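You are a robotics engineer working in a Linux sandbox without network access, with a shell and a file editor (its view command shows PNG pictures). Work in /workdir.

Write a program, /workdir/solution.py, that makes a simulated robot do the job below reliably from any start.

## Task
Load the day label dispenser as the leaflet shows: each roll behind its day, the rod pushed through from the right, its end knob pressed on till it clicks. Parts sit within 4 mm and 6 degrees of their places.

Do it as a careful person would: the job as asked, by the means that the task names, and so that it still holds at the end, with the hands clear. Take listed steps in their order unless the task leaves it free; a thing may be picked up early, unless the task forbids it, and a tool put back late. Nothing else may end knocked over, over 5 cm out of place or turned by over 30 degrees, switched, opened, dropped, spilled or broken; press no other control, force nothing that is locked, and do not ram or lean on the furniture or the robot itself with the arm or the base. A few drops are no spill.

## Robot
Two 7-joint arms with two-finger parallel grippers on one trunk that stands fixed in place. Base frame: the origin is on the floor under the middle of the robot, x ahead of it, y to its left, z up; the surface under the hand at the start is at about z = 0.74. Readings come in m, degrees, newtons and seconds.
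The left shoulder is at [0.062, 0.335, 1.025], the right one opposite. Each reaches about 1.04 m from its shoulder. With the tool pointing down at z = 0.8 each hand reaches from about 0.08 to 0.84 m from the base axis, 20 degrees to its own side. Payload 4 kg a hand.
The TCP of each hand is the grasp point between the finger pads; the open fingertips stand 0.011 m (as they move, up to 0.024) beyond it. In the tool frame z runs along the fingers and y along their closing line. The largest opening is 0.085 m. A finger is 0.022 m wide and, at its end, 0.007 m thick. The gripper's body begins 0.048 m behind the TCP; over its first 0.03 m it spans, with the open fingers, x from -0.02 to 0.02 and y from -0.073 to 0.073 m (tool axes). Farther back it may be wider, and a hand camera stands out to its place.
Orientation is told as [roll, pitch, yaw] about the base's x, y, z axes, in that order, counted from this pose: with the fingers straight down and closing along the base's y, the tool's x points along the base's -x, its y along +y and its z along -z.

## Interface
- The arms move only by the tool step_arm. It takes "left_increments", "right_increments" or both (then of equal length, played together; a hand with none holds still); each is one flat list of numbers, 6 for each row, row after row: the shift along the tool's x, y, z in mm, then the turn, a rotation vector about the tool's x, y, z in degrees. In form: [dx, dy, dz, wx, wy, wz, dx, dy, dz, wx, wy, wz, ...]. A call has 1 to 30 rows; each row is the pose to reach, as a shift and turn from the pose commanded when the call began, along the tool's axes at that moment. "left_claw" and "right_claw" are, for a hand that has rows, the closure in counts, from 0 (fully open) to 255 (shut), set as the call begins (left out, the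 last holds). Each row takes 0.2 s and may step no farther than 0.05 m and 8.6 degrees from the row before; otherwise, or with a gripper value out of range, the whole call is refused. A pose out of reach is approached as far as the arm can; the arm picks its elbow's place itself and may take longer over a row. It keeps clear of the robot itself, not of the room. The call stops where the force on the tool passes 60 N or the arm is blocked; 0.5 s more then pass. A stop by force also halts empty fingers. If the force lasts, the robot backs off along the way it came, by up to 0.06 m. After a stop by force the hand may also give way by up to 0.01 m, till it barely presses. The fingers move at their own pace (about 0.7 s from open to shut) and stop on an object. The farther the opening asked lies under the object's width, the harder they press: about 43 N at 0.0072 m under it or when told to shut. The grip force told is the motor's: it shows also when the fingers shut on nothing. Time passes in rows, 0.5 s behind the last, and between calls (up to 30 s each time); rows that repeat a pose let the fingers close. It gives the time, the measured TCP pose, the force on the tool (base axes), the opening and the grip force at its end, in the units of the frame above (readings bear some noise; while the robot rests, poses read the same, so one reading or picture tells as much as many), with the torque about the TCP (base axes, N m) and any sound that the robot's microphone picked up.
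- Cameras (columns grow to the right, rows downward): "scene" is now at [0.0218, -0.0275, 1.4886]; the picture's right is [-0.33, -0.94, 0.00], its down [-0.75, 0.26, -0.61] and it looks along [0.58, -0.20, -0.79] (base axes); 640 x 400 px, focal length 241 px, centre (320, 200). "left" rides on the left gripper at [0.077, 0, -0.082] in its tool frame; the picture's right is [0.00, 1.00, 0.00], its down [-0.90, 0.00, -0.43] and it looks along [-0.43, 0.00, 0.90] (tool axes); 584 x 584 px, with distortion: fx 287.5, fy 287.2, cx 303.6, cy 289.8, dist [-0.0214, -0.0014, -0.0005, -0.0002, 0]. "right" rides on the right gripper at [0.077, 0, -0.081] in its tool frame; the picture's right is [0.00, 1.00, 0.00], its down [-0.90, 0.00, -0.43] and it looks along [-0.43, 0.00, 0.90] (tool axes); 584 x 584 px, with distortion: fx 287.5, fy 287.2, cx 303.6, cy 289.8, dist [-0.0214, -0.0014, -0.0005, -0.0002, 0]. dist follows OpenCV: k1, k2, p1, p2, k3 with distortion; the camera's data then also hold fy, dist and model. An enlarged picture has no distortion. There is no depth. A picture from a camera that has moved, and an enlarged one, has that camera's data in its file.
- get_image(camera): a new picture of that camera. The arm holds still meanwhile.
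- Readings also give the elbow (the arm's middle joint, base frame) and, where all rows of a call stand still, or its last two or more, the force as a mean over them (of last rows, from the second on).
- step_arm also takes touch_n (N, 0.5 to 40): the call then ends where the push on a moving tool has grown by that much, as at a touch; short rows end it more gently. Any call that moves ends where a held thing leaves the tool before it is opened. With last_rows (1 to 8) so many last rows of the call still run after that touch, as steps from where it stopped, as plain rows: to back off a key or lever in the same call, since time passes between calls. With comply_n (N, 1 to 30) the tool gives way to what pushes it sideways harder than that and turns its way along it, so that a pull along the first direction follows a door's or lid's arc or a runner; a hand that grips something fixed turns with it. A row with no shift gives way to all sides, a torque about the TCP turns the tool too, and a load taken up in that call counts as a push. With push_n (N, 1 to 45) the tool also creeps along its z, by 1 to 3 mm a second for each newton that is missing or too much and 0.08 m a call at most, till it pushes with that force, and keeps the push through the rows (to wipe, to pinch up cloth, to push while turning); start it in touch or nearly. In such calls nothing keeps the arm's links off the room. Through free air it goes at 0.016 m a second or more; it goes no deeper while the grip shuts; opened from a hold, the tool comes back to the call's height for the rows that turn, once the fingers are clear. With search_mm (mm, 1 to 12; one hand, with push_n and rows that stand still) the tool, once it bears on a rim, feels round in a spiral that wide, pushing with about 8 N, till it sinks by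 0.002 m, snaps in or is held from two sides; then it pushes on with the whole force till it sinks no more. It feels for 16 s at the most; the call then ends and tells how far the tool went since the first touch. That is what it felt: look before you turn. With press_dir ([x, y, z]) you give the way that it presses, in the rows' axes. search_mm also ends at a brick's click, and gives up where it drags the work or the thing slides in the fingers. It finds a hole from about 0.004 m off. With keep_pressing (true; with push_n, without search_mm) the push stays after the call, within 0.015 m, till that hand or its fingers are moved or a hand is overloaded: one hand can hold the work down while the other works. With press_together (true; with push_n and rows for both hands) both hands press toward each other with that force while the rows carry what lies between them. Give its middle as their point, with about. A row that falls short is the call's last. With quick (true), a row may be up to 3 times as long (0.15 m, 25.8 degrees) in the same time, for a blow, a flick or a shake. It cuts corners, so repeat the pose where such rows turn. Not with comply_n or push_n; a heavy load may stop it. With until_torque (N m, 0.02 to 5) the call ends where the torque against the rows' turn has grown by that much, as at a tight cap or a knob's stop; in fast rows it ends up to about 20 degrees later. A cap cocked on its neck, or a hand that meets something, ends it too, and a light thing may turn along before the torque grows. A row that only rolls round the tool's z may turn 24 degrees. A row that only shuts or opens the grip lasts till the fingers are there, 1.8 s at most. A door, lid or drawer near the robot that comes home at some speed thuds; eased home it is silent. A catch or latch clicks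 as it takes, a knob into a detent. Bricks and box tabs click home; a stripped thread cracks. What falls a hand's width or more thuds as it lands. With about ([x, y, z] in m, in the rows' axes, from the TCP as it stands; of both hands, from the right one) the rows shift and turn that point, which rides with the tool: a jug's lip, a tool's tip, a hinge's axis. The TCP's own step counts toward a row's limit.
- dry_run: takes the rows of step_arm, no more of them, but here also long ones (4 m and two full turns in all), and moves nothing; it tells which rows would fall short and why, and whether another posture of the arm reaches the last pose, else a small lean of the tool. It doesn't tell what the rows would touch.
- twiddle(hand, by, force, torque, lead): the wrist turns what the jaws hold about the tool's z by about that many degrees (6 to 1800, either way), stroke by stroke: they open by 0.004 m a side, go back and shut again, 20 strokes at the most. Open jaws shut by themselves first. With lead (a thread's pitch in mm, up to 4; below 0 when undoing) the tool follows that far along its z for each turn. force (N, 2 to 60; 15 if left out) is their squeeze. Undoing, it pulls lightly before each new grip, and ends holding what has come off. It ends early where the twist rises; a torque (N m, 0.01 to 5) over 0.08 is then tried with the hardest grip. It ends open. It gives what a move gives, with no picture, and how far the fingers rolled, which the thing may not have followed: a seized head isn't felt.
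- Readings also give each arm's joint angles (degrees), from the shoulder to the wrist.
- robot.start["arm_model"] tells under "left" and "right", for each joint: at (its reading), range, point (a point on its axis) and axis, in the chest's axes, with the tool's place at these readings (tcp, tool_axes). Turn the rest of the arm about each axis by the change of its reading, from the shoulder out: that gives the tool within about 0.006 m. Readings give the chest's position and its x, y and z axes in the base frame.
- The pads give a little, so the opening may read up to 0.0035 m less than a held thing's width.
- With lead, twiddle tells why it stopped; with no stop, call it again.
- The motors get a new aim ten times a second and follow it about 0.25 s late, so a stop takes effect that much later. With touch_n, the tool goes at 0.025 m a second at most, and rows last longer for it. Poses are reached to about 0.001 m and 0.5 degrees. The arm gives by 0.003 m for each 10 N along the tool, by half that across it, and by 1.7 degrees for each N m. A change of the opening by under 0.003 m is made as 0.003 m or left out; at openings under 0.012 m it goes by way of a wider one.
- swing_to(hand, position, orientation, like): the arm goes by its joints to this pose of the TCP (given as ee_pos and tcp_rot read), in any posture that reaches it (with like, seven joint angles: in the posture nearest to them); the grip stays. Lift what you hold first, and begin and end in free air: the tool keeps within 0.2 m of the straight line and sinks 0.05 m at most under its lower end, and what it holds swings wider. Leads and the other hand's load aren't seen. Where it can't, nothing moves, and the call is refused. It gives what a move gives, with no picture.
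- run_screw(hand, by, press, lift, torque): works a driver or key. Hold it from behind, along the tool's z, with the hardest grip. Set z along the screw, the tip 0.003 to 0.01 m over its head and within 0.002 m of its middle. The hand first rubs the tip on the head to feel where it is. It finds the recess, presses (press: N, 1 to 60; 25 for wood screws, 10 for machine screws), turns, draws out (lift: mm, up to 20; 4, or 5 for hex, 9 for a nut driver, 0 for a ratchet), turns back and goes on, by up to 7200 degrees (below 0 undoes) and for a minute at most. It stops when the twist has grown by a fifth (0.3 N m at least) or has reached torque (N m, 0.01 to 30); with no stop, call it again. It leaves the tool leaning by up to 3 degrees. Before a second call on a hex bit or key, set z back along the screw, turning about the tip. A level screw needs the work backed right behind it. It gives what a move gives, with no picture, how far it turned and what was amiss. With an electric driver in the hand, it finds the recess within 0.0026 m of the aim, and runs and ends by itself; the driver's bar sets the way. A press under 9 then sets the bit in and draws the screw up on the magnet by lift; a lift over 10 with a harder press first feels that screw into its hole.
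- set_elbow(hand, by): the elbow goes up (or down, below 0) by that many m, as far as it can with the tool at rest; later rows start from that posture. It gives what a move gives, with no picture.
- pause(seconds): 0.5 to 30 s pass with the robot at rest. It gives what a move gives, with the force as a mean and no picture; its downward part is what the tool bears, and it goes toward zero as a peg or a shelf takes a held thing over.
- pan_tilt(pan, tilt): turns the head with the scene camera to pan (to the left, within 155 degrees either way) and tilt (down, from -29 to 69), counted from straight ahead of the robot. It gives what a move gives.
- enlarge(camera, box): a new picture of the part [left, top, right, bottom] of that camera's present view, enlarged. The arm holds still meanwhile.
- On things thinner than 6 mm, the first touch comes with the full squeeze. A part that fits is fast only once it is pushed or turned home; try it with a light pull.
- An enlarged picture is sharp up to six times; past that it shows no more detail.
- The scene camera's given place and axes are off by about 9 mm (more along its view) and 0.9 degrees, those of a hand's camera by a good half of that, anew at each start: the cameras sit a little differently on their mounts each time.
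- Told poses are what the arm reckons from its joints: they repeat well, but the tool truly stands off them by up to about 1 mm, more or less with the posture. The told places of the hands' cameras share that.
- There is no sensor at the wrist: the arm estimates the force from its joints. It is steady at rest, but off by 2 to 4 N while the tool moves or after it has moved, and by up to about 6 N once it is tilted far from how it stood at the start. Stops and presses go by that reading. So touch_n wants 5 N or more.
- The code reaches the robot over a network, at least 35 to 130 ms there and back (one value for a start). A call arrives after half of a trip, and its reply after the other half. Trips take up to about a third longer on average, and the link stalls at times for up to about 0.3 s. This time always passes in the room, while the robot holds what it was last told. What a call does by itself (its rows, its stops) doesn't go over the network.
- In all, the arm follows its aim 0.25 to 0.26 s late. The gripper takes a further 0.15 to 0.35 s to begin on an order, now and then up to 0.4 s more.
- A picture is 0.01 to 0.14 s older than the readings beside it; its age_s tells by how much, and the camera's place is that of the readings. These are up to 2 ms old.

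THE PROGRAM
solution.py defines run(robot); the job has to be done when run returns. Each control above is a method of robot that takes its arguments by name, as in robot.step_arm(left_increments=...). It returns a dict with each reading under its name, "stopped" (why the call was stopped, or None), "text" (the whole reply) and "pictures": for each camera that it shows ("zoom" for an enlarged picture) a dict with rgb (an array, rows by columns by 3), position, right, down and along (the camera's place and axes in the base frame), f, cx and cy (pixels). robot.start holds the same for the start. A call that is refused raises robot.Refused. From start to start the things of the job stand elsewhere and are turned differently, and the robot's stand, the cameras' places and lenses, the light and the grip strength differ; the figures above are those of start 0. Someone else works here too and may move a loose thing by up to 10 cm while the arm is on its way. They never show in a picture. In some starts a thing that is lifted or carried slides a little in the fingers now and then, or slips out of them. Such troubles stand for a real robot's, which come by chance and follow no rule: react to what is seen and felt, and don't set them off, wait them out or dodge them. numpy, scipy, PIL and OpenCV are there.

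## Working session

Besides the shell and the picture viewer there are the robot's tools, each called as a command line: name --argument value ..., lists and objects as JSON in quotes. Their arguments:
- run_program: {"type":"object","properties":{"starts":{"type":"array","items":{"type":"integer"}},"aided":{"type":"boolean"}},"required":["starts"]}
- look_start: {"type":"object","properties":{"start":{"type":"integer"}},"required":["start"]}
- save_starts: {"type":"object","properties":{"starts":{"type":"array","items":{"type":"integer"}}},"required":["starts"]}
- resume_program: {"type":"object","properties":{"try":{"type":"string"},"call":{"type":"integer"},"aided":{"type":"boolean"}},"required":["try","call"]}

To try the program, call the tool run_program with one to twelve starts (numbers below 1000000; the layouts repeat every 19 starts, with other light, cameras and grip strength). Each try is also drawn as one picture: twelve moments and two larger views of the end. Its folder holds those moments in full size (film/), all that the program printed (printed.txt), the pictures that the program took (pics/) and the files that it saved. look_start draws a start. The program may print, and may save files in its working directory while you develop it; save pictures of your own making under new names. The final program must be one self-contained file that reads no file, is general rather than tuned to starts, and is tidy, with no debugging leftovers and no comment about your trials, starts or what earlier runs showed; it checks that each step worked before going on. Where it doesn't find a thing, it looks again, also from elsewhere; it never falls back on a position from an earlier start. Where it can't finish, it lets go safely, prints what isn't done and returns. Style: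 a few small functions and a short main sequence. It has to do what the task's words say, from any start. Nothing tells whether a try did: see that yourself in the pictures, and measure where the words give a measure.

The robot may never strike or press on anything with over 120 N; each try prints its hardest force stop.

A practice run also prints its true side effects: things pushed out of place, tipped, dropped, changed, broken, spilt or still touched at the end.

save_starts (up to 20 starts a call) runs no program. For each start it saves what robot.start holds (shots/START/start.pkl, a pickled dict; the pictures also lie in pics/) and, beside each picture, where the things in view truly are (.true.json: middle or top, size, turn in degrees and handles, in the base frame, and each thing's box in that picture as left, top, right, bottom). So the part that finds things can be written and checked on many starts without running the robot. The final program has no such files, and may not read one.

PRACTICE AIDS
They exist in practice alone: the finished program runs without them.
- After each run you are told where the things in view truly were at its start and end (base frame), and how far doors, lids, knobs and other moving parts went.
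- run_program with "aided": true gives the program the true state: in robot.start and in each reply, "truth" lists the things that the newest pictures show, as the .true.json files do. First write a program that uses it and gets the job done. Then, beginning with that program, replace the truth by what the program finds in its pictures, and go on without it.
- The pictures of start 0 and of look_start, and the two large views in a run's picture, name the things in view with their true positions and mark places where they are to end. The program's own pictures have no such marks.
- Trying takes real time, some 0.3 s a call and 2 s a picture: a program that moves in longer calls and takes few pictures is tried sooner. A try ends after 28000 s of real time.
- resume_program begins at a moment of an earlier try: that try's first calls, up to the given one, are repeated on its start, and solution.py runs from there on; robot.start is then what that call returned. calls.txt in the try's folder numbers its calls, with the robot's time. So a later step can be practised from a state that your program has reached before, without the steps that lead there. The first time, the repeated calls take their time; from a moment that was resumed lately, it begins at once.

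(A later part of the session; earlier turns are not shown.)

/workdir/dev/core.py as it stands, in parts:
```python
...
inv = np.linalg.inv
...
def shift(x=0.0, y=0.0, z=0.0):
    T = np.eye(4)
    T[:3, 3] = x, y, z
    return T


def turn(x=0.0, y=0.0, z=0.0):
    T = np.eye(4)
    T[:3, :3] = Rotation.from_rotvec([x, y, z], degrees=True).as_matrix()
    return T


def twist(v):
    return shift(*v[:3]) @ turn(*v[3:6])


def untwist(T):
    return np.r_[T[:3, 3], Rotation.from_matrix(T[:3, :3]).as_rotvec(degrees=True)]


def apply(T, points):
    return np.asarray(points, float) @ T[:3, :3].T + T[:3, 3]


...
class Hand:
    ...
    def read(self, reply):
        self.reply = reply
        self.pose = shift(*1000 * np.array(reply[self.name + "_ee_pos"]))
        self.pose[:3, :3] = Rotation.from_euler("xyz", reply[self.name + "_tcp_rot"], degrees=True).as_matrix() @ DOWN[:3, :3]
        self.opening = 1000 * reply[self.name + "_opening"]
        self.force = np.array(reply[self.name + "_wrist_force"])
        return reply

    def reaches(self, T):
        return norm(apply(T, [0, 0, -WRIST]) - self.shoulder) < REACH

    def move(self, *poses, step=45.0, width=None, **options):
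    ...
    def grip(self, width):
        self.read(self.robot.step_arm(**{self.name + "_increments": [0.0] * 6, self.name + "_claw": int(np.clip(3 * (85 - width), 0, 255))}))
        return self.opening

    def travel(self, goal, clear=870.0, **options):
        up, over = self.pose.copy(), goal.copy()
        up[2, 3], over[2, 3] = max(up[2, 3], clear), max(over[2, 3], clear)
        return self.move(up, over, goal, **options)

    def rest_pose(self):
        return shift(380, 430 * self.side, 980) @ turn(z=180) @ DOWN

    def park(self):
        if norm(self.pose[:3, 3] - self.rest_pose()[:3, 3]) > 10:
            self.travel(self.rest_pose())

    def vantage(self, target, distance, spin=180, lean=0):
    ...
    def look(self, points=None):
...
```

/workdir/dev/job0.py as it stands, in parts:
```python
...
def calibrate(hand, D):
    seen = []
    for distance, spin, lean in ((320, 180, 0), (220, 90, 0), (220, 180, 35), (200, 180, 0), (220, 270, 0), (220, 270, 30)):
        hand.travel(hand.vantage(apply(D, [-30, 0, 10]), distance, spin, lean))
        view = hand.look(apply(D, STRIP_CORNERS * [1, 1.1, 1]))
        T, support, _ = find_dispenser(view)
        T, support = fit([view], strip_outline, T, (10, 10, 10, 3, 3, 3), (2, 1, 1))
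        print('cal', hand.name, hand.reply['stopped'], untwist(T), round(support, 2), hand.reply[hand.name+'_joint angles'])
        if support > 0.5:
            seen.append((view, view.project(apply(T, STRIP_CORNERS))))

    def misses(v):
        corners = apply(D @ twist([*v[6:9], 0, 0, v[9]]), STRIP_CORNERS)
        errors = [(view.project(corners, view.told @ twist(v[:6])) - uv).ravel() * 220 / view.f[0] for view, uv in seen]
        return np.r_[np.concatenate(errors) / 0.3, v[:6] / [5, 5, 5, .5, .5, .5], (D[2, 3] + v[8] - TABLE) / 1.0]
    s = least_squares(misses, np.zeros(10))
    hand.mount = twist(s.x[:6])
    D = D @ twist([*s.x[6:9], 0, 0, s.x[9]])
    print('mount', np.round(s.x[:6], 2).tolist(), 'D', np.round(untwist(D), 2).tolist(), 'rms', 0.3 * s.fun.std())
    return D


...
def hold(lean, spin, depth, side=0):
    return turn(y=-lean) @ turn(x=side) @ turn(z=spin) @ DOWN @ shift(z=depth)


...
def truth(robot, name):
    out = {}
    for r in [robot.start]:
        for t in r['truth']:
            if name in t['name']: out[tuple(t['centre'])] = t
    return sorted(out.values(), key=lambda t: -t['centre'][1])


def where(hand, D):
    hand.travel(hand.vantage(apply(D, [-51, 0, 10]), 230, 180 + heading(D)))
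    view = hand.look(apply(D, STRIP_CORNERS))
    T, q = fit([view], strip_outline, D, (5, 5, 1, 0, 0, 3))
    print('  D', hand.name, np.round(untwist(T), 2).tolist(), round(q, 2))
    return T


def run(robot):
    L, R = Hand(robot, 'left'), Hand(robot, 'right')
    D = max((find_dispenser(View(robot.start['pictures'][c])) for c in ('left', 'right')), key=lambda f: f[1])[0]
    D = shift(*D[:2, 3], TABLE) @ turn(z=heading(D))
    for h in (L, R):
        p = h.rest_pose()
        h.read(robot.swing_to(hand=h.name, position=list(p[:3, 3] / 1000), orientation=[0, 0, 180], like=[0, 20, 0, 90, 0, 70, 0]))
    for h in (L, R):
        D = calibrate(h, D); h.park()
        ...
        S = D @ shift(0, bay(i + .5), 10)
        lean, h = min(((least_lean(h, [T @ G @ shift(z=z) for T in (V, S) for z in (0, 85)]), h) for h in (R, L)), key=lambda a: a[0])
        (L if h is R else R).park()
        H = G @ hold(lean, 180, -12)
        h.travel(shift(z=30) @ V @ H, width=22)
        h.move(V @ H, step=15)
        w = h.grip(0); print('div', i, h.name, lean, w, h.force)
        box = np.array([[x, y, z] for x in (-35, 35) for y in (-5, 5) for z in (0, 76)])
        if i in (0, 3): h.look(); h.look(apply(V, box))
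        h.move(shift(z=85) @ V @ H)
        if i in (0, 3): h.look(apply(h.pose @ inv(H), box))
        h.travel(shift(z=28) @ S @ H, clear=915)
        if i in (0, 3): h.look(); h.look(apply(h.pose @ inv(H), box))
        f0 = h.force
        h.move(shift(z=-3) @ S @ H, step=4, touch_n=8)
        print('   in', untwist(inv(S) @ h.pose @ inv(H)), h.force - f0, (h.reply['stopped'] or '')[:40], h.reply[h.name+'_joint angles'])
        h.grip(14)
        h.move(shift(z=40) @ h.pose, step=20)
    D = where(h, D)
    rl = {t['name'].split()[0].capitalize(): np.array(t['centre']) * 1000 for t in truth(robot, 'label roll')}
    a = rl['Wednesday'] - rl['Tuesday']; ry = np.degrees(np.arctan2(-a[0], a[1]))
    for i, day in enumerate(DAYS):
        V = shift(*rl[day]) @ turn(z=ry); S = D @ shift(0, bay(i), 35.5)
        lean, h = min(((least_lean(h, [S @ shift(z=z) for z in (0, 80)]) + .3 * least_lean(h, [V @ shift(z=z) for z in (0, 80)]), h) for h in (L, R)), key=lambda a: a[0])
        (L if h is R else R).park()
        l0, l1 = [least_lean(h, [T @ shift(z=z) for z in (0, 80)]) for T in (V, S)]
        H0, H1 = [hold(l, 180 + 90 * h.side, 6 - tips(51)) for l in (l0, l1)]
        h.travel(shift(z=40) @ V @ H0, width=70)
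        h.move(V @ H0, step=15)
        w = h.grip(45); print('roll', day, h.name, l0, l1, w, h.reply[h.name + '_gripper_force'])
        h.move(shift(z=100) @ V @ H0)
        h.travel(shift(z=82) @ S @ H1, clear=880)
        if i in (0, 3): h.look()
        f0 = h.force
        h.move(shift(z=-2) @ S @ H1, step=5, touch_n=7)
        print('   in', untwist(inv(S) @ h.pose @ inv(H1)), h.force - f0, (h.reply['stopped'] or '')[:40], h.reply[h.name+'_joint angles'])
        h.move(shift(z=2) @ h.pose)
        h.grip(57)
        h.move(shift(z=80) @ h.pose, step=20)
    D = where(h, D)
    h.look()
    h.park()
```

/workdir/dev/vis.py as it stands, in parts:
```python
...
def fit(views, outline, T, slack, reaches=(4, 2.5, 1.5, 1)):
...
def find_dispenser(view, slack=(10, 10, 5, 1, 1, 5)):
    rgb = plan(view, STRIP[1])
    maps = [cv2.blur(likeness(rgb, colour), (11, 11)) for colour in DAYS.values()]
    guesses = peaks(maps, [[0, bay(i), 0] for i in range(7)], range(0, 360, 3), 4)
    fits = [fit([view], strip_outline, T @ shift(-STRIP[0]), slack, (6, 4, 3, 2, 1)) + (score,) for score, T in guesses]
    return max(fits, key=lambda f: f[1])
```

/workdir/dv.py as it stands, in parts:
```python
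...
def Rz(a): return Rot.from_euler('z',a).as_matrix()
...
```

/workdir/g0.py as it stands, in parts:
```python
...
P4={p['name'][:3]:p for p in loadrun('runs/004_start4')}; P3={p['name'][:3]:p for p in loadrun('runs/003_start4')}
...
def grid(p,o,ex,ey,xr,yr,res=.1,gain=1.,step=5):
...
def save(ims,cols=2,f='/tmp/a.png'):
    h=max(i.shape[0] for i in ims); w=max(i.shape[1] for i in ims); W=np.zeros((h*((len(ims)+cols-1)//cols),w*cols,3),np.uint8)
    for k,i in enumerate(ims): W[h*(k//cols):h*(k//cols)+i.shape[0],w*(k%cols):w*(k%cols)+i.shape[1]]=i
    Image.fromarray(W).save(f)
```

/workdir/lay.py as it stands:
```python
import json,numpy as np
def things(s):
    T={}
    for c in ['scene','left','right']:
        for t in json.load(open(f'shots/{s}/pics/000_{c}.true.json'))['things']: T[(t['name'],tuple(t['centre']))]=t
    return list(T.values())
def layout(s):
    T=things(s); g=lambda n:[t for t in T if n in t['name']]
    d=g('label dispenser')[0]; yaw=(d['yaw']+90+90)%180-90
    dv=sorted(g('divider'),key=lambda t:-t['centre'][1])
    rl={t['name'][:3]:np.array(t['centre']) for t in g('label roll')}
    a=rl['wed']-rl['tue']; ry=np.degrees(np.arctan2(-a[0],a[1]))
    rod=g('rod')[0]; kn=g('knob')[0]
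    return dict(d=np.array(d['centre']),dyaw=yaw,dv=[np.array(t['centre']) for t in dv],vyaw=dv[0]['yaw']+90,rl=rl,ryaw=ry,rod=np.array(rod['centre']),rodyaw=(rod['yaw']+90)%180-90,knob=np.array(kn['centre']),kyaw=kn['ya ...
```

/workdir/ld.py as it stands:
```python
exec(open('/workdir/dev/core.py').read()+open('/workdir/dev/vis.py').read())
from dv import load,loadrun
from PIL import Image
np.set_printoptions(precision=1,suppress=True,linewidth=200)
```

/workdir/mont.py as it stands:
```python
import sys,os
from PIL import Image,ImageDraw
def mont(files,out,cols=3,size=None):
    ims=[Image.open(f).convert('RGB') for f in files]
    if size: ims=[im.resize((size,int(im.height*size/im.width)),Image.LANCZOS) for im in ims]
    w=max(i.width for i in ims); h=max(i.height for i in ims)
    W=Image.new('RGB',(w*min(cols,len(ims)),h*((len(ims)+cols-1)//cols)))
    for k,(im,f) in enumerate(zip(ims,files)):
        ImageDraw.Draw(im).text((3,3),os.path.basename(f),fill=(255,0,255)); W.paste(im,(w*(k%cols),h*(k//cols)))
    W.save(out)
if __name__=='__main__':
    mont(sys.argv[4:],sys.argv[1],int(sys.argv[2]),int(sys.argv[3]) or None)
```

View /tmp/a.png

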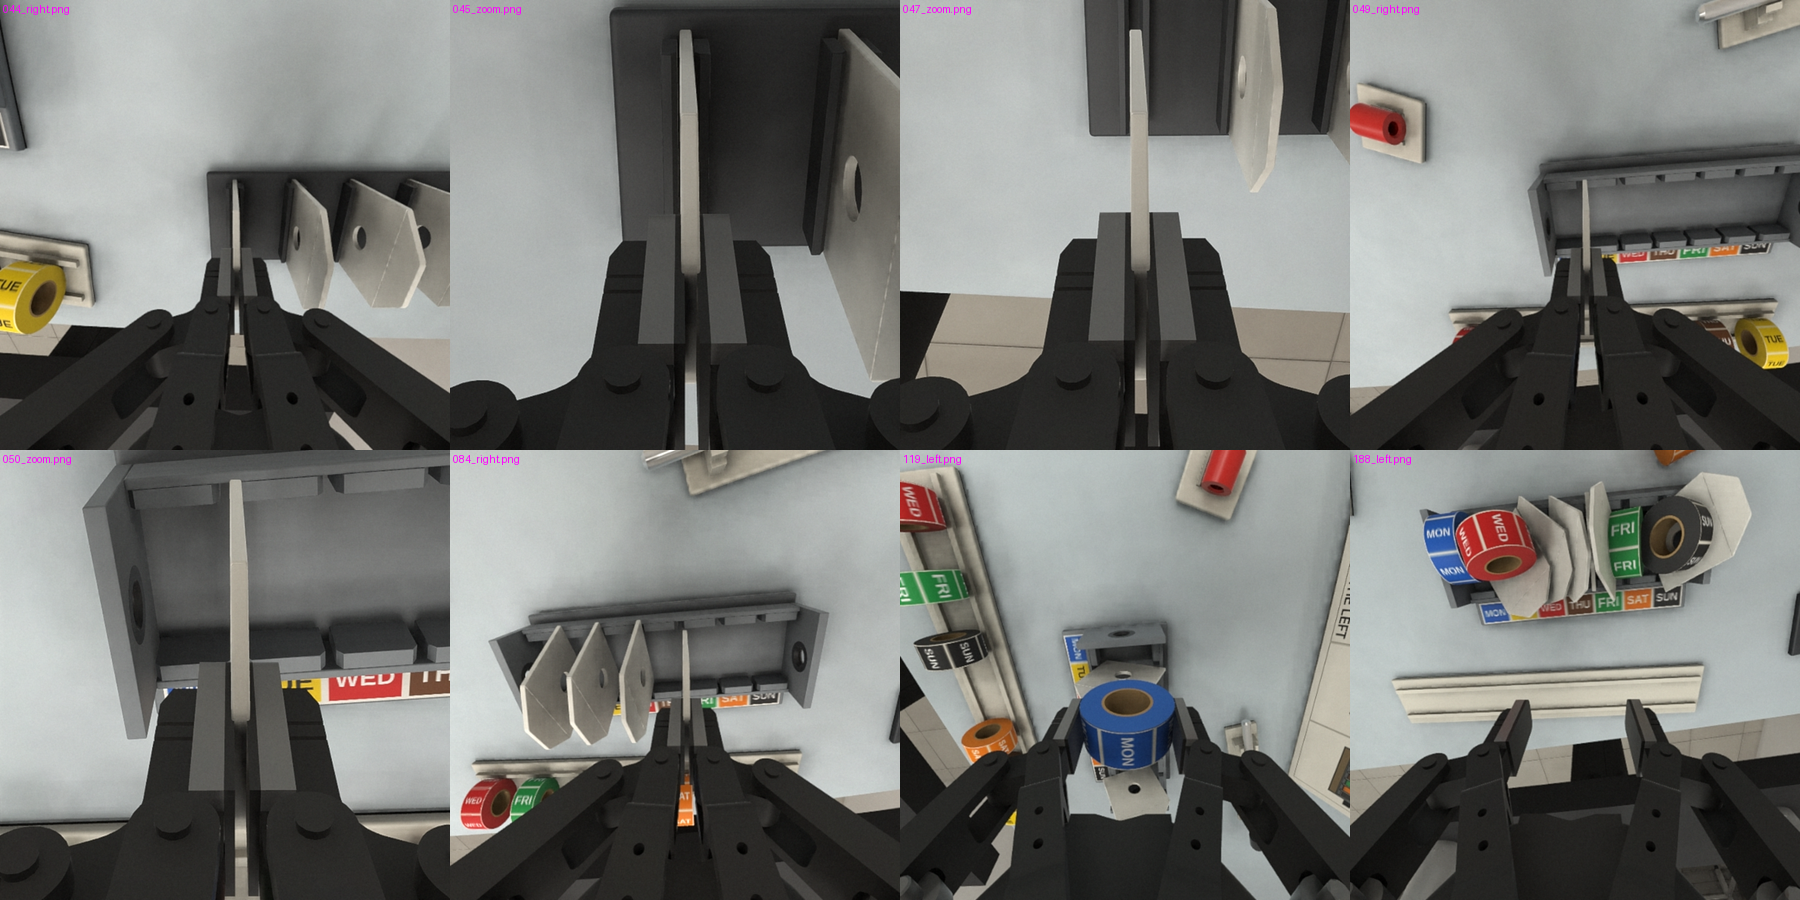

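```bash
cd /workdir; python - <<'E'
s=open('dev/job0.py').read()
s=s.replace("""        T, support, _ = find_dispenser(view)
        T, support = fit([view], strip_outline, T, (10, 10, 10, 3, 3, 3), (2, 1, 1))
""","""        T, support = max((fit([view], strip_outline, G, (10, 10, 10, 1, 1, 3), (5, 3, 2, 1, 1)) for G in (D, find_dispenser(view)[0])), key=lambda f: f[1])
""").replace("support > 0.5","support > 0.85").replace("(220, 180, 35)","(260, 180, 28)").replace("(220, 270, 30)","(260, 270, 28)")
s=s.replace("""    h.look()
    h.park()
""","""    h.look()
    h.park()
    print('ROD')
    t = truth(robot, 'rod')[0]
    V = shift(*1000 * np.array(t['centre'])) @ turn(z=(t['yaw'] + 90) % 180 - 90) @ shift(y=-120)
    S = D @ shift(0, -126, 38)
    def grasp(h, frames, side, depth):
        for lean in range(0, 60, 3):
            H = hold(lean, 180 + 90 * h.side, depth, side)
            if all(h.reaches(T @ H) for T in frames): return H
    H0 = grasp(R, [V, V @ shift(z=60)], 25, 5 - 24); H1 = grasp(R, [S, S @ shift(y=-250)], 25, 5 - 24)
    R.travel(shift(z=40) @ V @ H0, width=45)
    R.look()
    R.move(V @ H0, step=15); f0 = R.force
    print(R.grip(0), R.force, R.reply['right_joint angles'])
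    rodbox = np.array([[x, y, z] for x in (-15, 15) for y in (150, 260) for z in (-15, 15)])
    R.look(); R.look(apply(R.pose @ inv(H0), rodbox))
    R.move(shift(z=60) @ V @ H0, step=15); print('lifted', R.force - f0, R.reply['right_wrist_torque'])
    R.look(); R.look(apply(R.pose @ inv(H0), rodbox))
    R.travel(S @ shift(y=-250) @ H1, clear=840)
    R.look(); R.look(apply(R.pose @ inv(H1), rodbox))
    L.travel(L.vantage(apply(D, [0, -120, 38]), 250, 180)); L.look(apply(D, [[-30, -200, 30], [30, -100, 50]]))
    L.park()
    R.move(S @ shift(y=3) @ H1, step=5, touch_n=8)
    print('   in', untwist(inv(S) @ R.pose @ inv(H1)), R.force, (R.reply['stopped'] or '')[:40], R.reply['right_joint angles'])
    print('KNOB')
    t = truth(robot, 'knob')[0]
    V = shift(*1000 * np.array(t['centre'])) @ turn(z=t['yaw'])
    D = where(L, D)
    S = D @ shift(0, 126, 38)
    K0 = grasp(L, [V, V @ shift(z=60)], -25, 5 - 24); K1 = grasp(L, [S, S @ shift(y=50)], -25, 5 - 24)
    L.travel(shift(z=40) @ V @ K0, width=45); L.look()
    L.move(V @ K0, step=15); print(L.grip(0))
    L.travel(S @ shift(y=35) @ K1, clear=840); L.look(); L.look(apply(S, [[-25, -20, -15], [25, 55, 20]]))
    for f in (8, 20, 35):
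        L.move(S @ shift(y=-12) @ K1, step=3, touch_n=f)
        print('   in', untwist(inv(S) @ L.pose @ inv(K1)), L.force, (L.reply['stopped'] or '')[:40], L.reply['left_joint angles'], [(k, v) for k, v in L.reply.items() if 'sound' in k or 'heard' in k])
        print([l for l in L.reply['text'].splitlines() if 'click' in l])
        L.look(apply(S, [[-25, -20, -15], [25, 25, 20]]))
    for h in (L, R):
        h.read(L.reply); h.grip(40); h.move(h.pose @ shift(z=-60)); h.park()
""")
open('dev/job0.py','w').write(s)
E
cat dev/core.py dev/vis.py dev/job0.py > solution.py
```

```text
(no output)
```

run_program --starts '[0]' --aided true

```text
start 0: the program ran to its end; ended at 337 s after 195 calls; force stops 0; side effects: none; picture: runs/008_start0/film.png
truly, at the start (base frame, m): label dispenser middle [0.562, -0.042, 0.768], turned -94.0 degrees; roll divider middle [0.457, -0.3, 0.786], turned -86.0 degrees; roll divider middle [0.46, -0.342, 0.786], turned -86.0 degrees; roll divider middle [0.463, -0.384, 0.786], turned -86.0 degrees; roll divider middle [0.466, -0.426, 0.786], turned -86.0 degrees; roll divider middle [0.469, -0.468, 0.786], turned -86.0 degrees; roll divider middle [0.472, -0.51, 0.786], turned -86.0 degrees; monday label roll middle [0.412, 0.025, 0.773], turned -88.0 degrees; tuesday label roll middle [0.393, -0.142, 0.773], turned -88.0 degrees; wednesday label roll middle [0.432, 0.192, 0.773], turned -88.0 degrees; thursday label roll middle [0.399, -0.086, 0.773], turned -88.0 degrees; friday label roll middle [0.425, 0.136, 0.773], turned -88.0 degrees; saturday label roll middle [0.406, -0.031, 0.773], turned -88.0 degrees; sunday label roll middle [0.419, 0.08, 0.773], turned -88.0 degrees; dispenser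 rod middle [0.719, -0.187, 0.767], turned -172.0 degrees; end knob middle [0.676, 0.178, 0.76], turned -26.0 degrees
truly, at the end (base frame, m): label dispenser middle [0.562, -0.049, 0.768], turned -94.0 degrees; roll divider middle [0.581, 0.031, 0.798], turned -94.0 degrees; roll divider middle [0.576, -0.028, 0.79], turned -94.0 degrees; roll divider middle [0.576, -0.048, 0.793], turned -94.0 degrees; roll divider middle [0.572, -0.107, 0.795], turned -94.0 degrees; roll divider middle [0.566, -0.127, 0.788], turned -94.0 degrees; monday label roll middle [0.576, 0.045, 0.775], turned -14.0 degrees; tuesday label roll middle [0.574, 0.018, 0.776], turned -4.0 degrees; wednesday label roll middle [0.574, -0.02, 0.802], turned 81.0 degrees; thursday label roll middle [0.475, -0.095, 0.752], turned 34.0 degrees; friday label roll middle [0.568, -0.079, 0.776], turned 3.0 degrees; saturday label roll middle [0.452, -0.028, 0.759], turned -149.0 degrees; sunday label roll middle [0.563, -0.14, 0.776], turned -4.0 degrees; dispenser rod middle [0.558, -0.296, 0.749], turned 37.0 degrees; end knob middle [0.581, 0.077, 0.76], turned -5.0 degrees; divider stand middle [0.464, -0.405, 0.751], turned -86.0 degrees
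6.5, -50.3]
div 3 right 0 2.7 [ 1.  -1.5 -0.7]
   in [ 0.1 -0.2  1.2  0.   0.1 -0.1] [1.3 0.4 0.3] stopped in row 9 (right hand): the force [13.6, 51.7, -28.6, 73.6, 25.3, 61.0, -49.6]
div 4 right 0 2.7 [ 0.  -0.8 -0.5]
   in [ 0.1  0.1 21.2  0.   0.   0.3] [ 0.2 -0.8  0.2] stopped in row 5 (right hand): the force [9.3, 48.7, -30.8, 76.7, 25.9, 61.5, -47.8]
div 5 right 0 2.7 [-0.5 -0.8 -0.5]
   in [0.6 0.1 1.3 0.1 0.1 0.1] [-0.6 -1.3  7.3]  [5.6, 48.9, -31.0, 81.1, 27.2, 57.6, -46.7]
  D right [570.55, -42.14, 738.77, 0.0, 0.0, -4.24] 1.0
roll Monday left 0 0 50.7 25.0
   in [ 0.3 -0.6  1.9 -0.1 -0.1  0. ] [-0.2  0.9  1.7] stopped in row 17 (left hand): the force [49.6, 57.9, 44.0, 74.7, -41.3, 63.3, -86.8]
roll Tuesday left 0 0 50.7 25.3
   in [ 1.4  0.4 86.9  0.  -0.7  0. ] [ 1.5 -0.1 -6.5] stopped in row 3 (left hand): the force  [51.7, 52.9, 46.1, 66.9, -36.6, 73.5, -94.0]
roll Wednesday left 0 0 50.7 25.1
   in [ 0.4  3.  53.6  0.2  0.1  0.1] [-1.7  1.5  0.8] stopped in row 8 (left hand): the force  [52.4, 56.9, 44.3, 64.3, -37.7, 72.5, -97.0]
roll Thursday left 0 0 50.7 24.6
   in [-0.5 -0.8 73.4 -0.2 -0.2 -0.1] [-1.1 -0.5  1.5] stopped in row 4 (left hand): the force  [53.4, 57.1, 43.7, 58.5, -36.9, 76.2, -101.8]
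roll Friday left 0 0 51.3 25.3
   in [ 1.2 -0.1 75.8 -0.1  0.1  0.1] [ 0.  -0.3 -0.8] stopped in row 4 (left hand): the force  [53.1, 59.3, 42.0, 51.6, -36.0, 79.5, -106.8]
roll Saturday left 0 0 50.7 25.1
   in [-0.1 -1.1 81.5 -0.2 -0.2 -0.2] [-0.4 -2.   1.7] stopped in row 3 (left hand): the force  [53.5, 61.3, 41.3, 44.8, -35.9, 82.6, -111.1]
roll Sunday left 0 0 50.7 25.2
   in [0.4 0.6 1.9 0.1 0.  0. ] [-0.9  1.3  0.1] stopped in row 17 (left hand): the force [54.2, 69.0, 39.9, 42.1, -37.7, 77.7, -113.9]
  D left [571.77, -41.59, 739.93, 0.0, 0.0, -3.92] 1.0
ROD
22.8 [ 1.1 -1.7  0.3] [-14.2, 70.5, -15.4, 40.2, -10.6, 74.7, -69.6]
lifted [ 0.2  1.8 -2.4] [-0.14, 0.21, -0.11]
   in [  -0.3 -241.4   -0.     0.3   -0.    -0.1] [ 0.7 -2.5 -0.9] stopped in row 5 (right hand): the force [-34.5, 49.4, -16.5, 89.3, -14.6, 51.8, -61.3]
KNOB
  D left [571.75, -41.76, 740.31, 0.0, 0.0, -3.92] 1.0
23.7
   in [ 0.7 10.6 -0.5 -0.   0.2  0.1] [0.3 1.5 0. ] stopped in row 12 (left hand): the force [24.2, 51.0, 24.4, 86.6, -54.6, 57.8, -59.0] []
[]
   in [1.4 1.7 0.5 1.2 0.3 0.9] [-0.9 14.9  1. ]  [26.2, 50.8, 25.0, 86.1, -53.8, 57.2, -61.9] []
[]
   in [ 1.7 -6.6  0.7  0.4 -0.2 -0.1] [ 1.7 22.5  1.8]  [26.0, 50.9, 24.1, 86.0, -54.3, 56.9, -61.0] []
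[]
```

```bash
cd /workdir; grep -v ^cal runs/008_start0/printed.txt | head -12 | cut -c1-200; cd runs/008_start0/pics;  ls *.png | tail -n +16 | tr '\n' ' '; F=($(ls *.png | tail -n +16)); python /workdir/mont.py /tmp/a.png 4 450 ${F[4]} ${F[8]} ${F[9]} ${F[10]} ${F[17]} ${F[18]} ${F[20]} ${F[21]}
```

```text
mount [4.82, 2.7, -8.81, 0.11, -0.46, -0.06] D [571.79, -41.67, 740.32, 0.0, 0.0, -3.93] rms 0.11634193950037791
mount [-1.42, 2.07, 6.81, -0.2, 0.25, 0.1] D [570.63, -42.38, 739.04, 0.0, 0.0, -4.27] rms 0.11002133409181274
div 0 right 0 2.7 [-0.2 -0.2 -1.2]
   in [-1.5 -0.  20.8  0.1  0.4  0.3] [0.6 0.4 0. ] stopped in row 5 (right hand): the force [24.0, 57.0, -27.5, 56.9, 23.8, 71.2, -52.1]
div 1 right 0 2.7 [ 1.1 -0.1 -1.3]
   in [ 1.2  0.6 21.2  0.2 -0.2 -0. ] [-1.1  0.6  1.5] stopped in row 6 (right hand): the force [20.8, 54.2, -27.4, 63.0, 23.8, 67.7, -51.4]
div 2 right 0 2.7 [-0.6 -0.4  0.4]
   in [ 0.6  0.1 21.   0.   0.6 -0.3] [-0.5 -0.1 -0.3] stopped in row 5 (right hand): the force [17.0, 52.7, -28.7, 67.0, 24.2, 66.5, -50.3]
div 3 right 0 2.7 [ 1.  -1.5 -0.7]
   in [ 0.1 -0.2  1.2  0.   0.1 -0.1] [1.3 0.4 0.3] stopped in row 9 (right hand): the force [13.6, 51.7, -28.6, 73.6, 25.3, 61.0, -49.6]
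div 4 right 0 2.7 [ 0.  -0.8 -0.5]
   in [ 0.1  0.1 21.2  0.   0.   0.3] [ 0.2 -0.8  0.2] stopped in row 5 (right hand): the force [9.3, 48.7, -30.8, 76.7, 25.9, 61.5, -47.8]
043_right.png 044_zoom.png 046_zoom.png 048_right.png 049_zoom.png 078_right.png 079_zoom.png 081_zoom.png 084_right.png 085_zoom.png 110_zoom.png 118_left.png 150_left.png 187_zoom.png 188_left.png 192_right.png 195_right.png 196_zoom.png 198_right.png 199_zoom.png 201_right.png 202_zoom.png 204_zoom.png 209_zoom.png 211_left.png 215_left.png 216_zoom.png 219_zoom.png 221_zoom.png 223_zoom.png 
```

View /tmp/a.png

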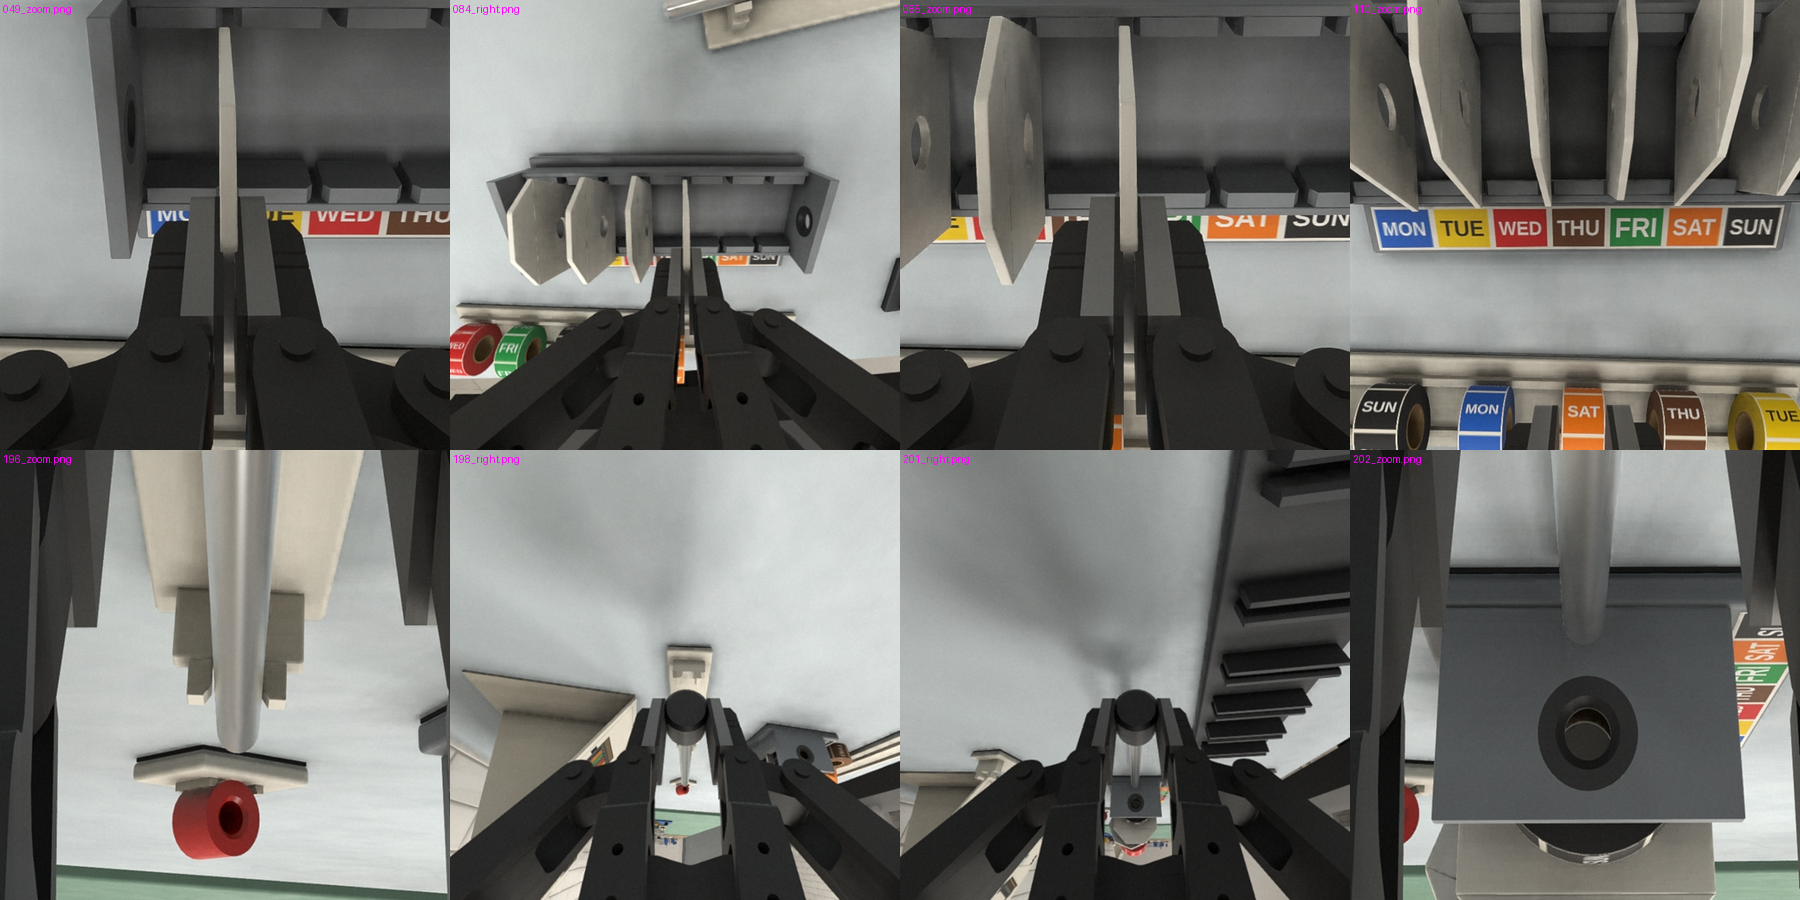

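```bash
cd /workdir; cat > dev/t.py <<'E'
def run(robot):
    L, R = Hand(robot, 'left'), Hand(robot, 'right')
    R.mount = twist([-1.42, 2.07, 6.81, -0.2, 0.25, 0.1])
    for h in (R,):
        p = h.rest_pose()
        h.read(robot.swing_to(hand=h.name, position=list(p[:3, 3] / 1000), orientation=[0, 0, 180], like=[0, 20, 0, 90, 0, 70, 0]))
    V = shift(718,-187.5,767) @ turn(z=8) @ shift(y=-120)
    rodbox = np.array([[x, y, z] for x in (-15, 15) for y in (150, 260) for z in (-25, 15)])
    for y, over in ((0,12),(75,6),(85,10)):
        H = shift(y=y) @ hold(0, 90, over - 24, 25)
        R.travel(shift(z=40) @ V @ H, width=40, clear=820)
        R.move(V @ H, step=10); f0 = R.force
        print(y, over, R.grip(0), R.force, R.reply['right_gripper_force'])
        R.read(robot.pause(seconds=1)); f0=R.force; t0=np.array(R.reply['right_wrist_torque'])
        R.look(apply(R.pose @ inv(H), rodbox))
        R.move(shift(z=30) @ V @ H, step=10); R.read(robot.pause(seconds=1)); print('lifted', R.force - f0, (np.array(R.reply['right_wrist_torque'])-t0).tolist(), untwist(inv(V@H)@R.pose))
        R.look(apply(R.pose @ inv(H), rodbox))
        robot.pause(seconds=10)
        R.look(apply(R.pose @ inv(H), rodbox))
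        R.move(V @ H, step=5); R.grip(40)
E
python - <<'E'
s=open('/workdir/dev/job0.py').read()
open('/workdir/solution.py','w').write(open('/workdir/dev/core.py').read()+open('/workdir/dev/vis.py').read()+s[:s.index('def run(')]+open('/workdir/dev/t.py').read())
E
```

```text
(no output)
```

run_program --starts '[0]' --aided true

```text
start 0: the program ran to its end; ended at 80 s after 37 calls; force stops 0; side effects: none; picture: runs/009_start0/film.png
truly, at the start (base frame, m): label dispenser middle [0.562, -0.042, 0.768], turned -94.0 degrees; roll divider middle [0.457, -0.3, 0.786], turned -86.0 degrees; roll divider middle [0.46, -0.342, 0.786], turned -86.0 degrees; roll divider middle [0.463, -0.384, 0.786], turned -86.0 degrees; roll divider middle [0.466, -0.426, 0.786], turned -86.0 degrees; roll divider middle [0.469, -0.468, 0.786], turned -86.0 degrees; roll divider middle [0.472, -0.51, 0.786], turned -86.0 degrees; monday label roll middle [0.412, 0.025, 0.773], turned -88.0 degrees; tuesday label roll middle [0.393, -0.142, 0.773], turned -88.0 degrees; wednesday label roll middle [0.432, 0.192, 0.773], turned -88.0 degrees; thursday label roll middle [0.399, -0.086, 0.773], turned -88.0 degrees; friday label roll middle [0.425, 0.136, 0.773], turned -88.0 degrees; saturday label roll middle [0.406, -0.031, 0.773], turned -88.0 degrees; sunday label roll middle [0.419, 0.08, 0.773], turned -88.0 degrees; dispenser rod middle [0.719, -0.187, 0.767], turned -172.0 degrees; end knob middle [0.676, 0.178, 0.76], turned -26.0 degrees
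truly, at the end (base frame, m): label dispenser middle [0.562, -0.042, 0.768], turned -94.0 degrees; roll divider middle [0.457, -0.3, 0.786], turned -86.0 degrees; roll divider middle [0.46, -0.342, 0.786], turned -86.0 degrees; roll divider middle [0.463, -0.384, 0.786], turned -86.0 degrees; roll divider middle [0.466, -0.426, 0.786], turned -86.0 degrees; roll divider middle [0.469, -0.468, 0.786], turned -86.0 degrees; roll divider middle [0.472, -0.51, 0.786], turned -86.0 degrees; monday label roll middle [0.412, 0.025, 0.773], turned -88.0 degrees; tuesday label roll middle [0.393, -0.142, 0.773], turned -88.0 degrees; wednesday label roll middle [0.432, 0.192, 0.773], turned -88.0 degrees; thursday label roll middle [0.399, -0.086, 0.773], turned -88.0 degrees; friday label roll middle [0.425, 0.136, 0.773], turned -88.0 degrees; saturday label roll middle [0.406, -0.031, 0.773], turned -88.0 degrees; sunday label roll middle [0.419, 0.08, 0.773], turned -88.0 degrees; dispenser rod middle [0.718, -0.184, 0.767], turned -172.0 degrees; end knob middle [0.676, 0.178, 0.76], turned -26.0 degrees
0 12 22.8 [ 0.4 -0.7 -0.5] 42.8
lifted [ 0.2  0.4 -1. ] [-0.14, 0.05, 0.1] [-12.6  -0.4 -27.1  -0.3  -0.    0.2]
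75 6 9.9 [ 0.8 -0.1 -0.8] 42.8
lifted [ 0.6 -0.3 -0.7] [-0.11000000000000001, 0.13, 0.11000000000000001] [-13.1  -0.  -27.3  -0.1   0.1   0.3]
85 10 9.6 [ 1.6 -0.6 -0.2] 42.9
lifted [-0.9 -1.  -2. ] [0.25, -0.12000000000000002, -0.16999999999999998] [-12.9   0.1 -27.1   0.1  -0.1   0.2]
```

```bash
cd /workdir/runs/009_start0/pics; python /workdir/mont.py /tmp/a.png 6 320 ../../008_start0/pics/{196,199,202}_zoom.png *zoom.png
```

```text
(no output)
```

View /tmp/a.png

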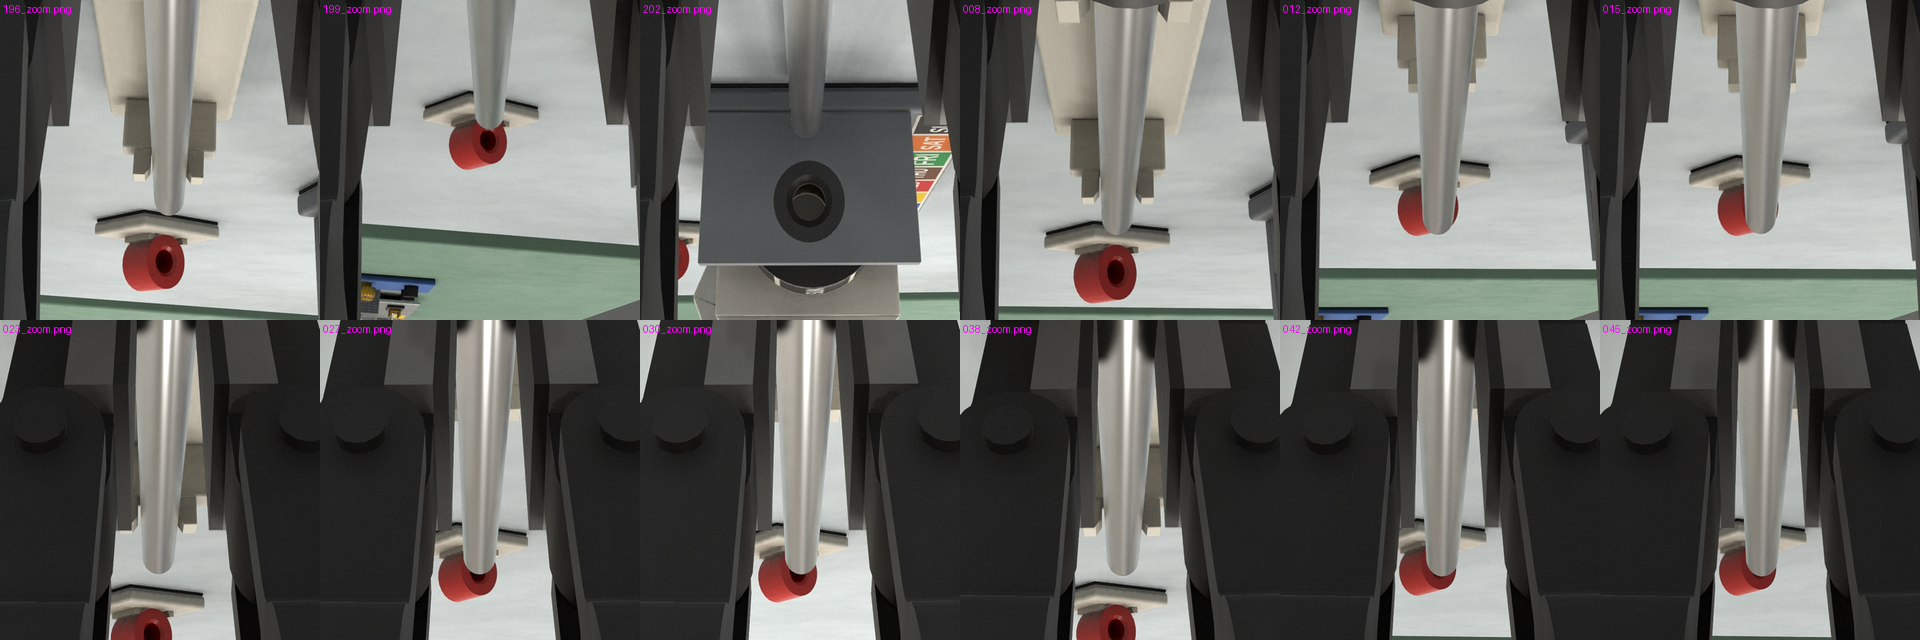

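```bash
cd /workdir; cat > lane.py <<'E'
from ld import *
from lay import layout
for s in range(19):
    l=layout(s); D=shift(*l['d']*1000)@turn(z=l['dyaw'])@shift(10.5,0,-28)
    V=shift(*l['rod']*1000)@turn(z=l['rodyaw']); K=shift(*l['knob']*1000)
    print(s,'saddles',apply(inv(D)@V,[[0,87,0],[0,-80,0]])[:,:2].ravel(),'stand',apply(inv(D),[l['dv'][0]*1000,l['dv'][-1]*1000])[:,:2].ravel(),'knob',apply(inv(D),l['knob']*1000)[:2],'rack',apply(inv(D),[l['rl']['wed']*1000,l['rl']['tue']*1000])[:,:2].ravel())
E
python lane.py
cat > g3.py <<'E'
from g0 import *
R=Rz(np.radians(10)); ex,ey,ez=R.T; O=np.r_[.784,-.349,.74]
a=[grid(P4['120'],O+.082*ey,ex,ez,(-30,30),(-5,45),.12,1.3),grid(P4['117'],O-.0095*ex,ey,ez,(65,125),(-5,45),.12,1.3)]
R=Rz(np.radians(-27)); ex,ey,ez=R.T; O=np.r_[.617,.224,.74]
a+=[grid(P4['035'],O+.0195*ez,ey,ex,(-30,30),(-30,30),.12,1.3),grid(P4['041'],O+.013*ey,ex,ez,(-30,30),(-5,45),.12,1.3),grid(P4['045'],O-.013*ey,ex,ez,(-30,30),(-5,45),.12,1.6)]
O=np.r_[.489,.191,.74]
a+=[grid(P4['055'],O+[0,.012,0],[1,0,0],[0,0,1],(-40,40),(-5,65),.16,1.3),grid(P4['048'],O+[0,0,.058],[0,1,0],[1,0,0],(-30,30),(-30,30),.12,1.3),grid(P4['048'],O+[0,0,.013],[0,1,0],[1,0,0],(-40,40),(-45,45),.18,1.3)]
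save(a,4)
E
python g3.py
```

```text
0 saddles [ 138.1  -48.6  172.9 -211.9] stand [ -97.2 -264.7  -67.6 -473.1] knob [ 87.9 227.4] rack [-156.5  224.4 -172.1 -111.5]
1 saddles [  67.6 -184.8  158.6 -324.9] stand [ -12.6 -251.    -1.4 -460.7] knob [ 24.7 227.9] rack [-176.6  152.1 -117.4 -178.7]
2 saddles [ 125.8 -230.2  128.7 -397.2] stand [ -74.5 -193.6  -91.5 -402.8] knob [127.  165.4] rack [-162.4  223.4 -153.8 -112.7]
3 saddles [  11.5 -216.4   43.3 -380.4] stand [ -97.9 -220.2 -111.6 -429.8] knob [-89.2 161.4] rack [-233.7  202.3 -172.1 -127.7]
4 saddles [ 125.3 -177.2  168.6 -338.5] stand [ -40.8 -193.4   45.2 -384.6] knob [-68.4 295.1] rack [-193.1  251.  -161.8  -83.5]
5 saddles [  50.3 -270.8   -9.6 -426.7] stand [-103.7 -288.5 -147.5 -493.5] knob [-27.7 169.1] rack [-191.5  214.8 -170.  -120.8]
6 saddles [ 144.9 -125.7  193.7 -285.4] stand [ -95.8 -276.6   28.9 -445.9] knob [-17.1 190.9] rack [-175.9  285.8 -160.   -50.3]
7 saddles [ 200.3 -102.5  249.1 -262.2] stand [  51.1 -266.6  163.2 -444.2] knob [-79.  242.6] rack [-261.   186.6 -144.3 -128.5]
8 saddles [   0.6 -262.8  -42.6 -424.1] stand [-215.6 -237.8 -135.8 -431.8] knob [104.4 207. ] rack [-140.   299.9 -207.4  -28.9]
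9 saddles [ 142.9 -123.6  140.  -290.5] stand [  -6.2 -175.3  -24.1 -383.6] knob [ 22.9 226.8] rack [-160.7  247.9 -140.4  -87.7]
10 saddles [  65.4 -261.8   59.6 -428.7] stand [ -20.3 -222.8  -41.6 -432.2] knob [-36.7 225.1] rack [-179.7  283.1 -138.3  -49.6]
11 saddles [ 113.9 -204.8  171.  -361.8] stand [   4.3 -262.4  -54.5 -464.7] knob [ 40.8 244.6] rack [-204.   170.  -151.5 -161.9]
12 saddles [  95.4  -61.8  110.  -228.2] stand [-126.  -161.5  -94.  -369.1] knob [124.6 155.8] rack [-160.4  306.2 -181.7  -29.2]
13 saddles [  -7.4 -204.7   12.9 -370.4] stand [ -90.8 -161.5 -121.7 -369.4] knob [-44.3 262. ] rack [-165.3  326.  -165.4   -9.9]
14 saddles [  45.1 -180.5   42.2 -347.5] stand [-184.1 -126.3 -183.2 -335.5] knob [ 64.5 173.2] rack [-220.2  371.5 -180.7   38.1]
15 saddles [ 107.9 -193.5  145.4 -356.2] stand [ -73.1 -253.5   52.3 -421.5] knob [ -8.6 173.5] rack [-166.4  235.8 -139.3  -99.4]
16 saddles [ -67.2 -233.9 -174.5 -361.9] stand [-299.6  -47.3 -379.2 -241.8] knob [113.9 195.8] rack [ -62.7  321.1 -177.1    4.8]
17 saddles [ -18.5 -257.4   27.6 -417.9] stand [-110.5 -264.  -103.5 -474. ] knob [156.5 141. ] rack [-170.5  297.  -152.5  -38. ]
18 saddles [ 127.4 -190.8   81.4 -351.3] stand [-106.4 -165.9 -136.3 -373.9] knob [150.3 266.7] rack [-158.1  356.4 -163.2   20.1]
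```

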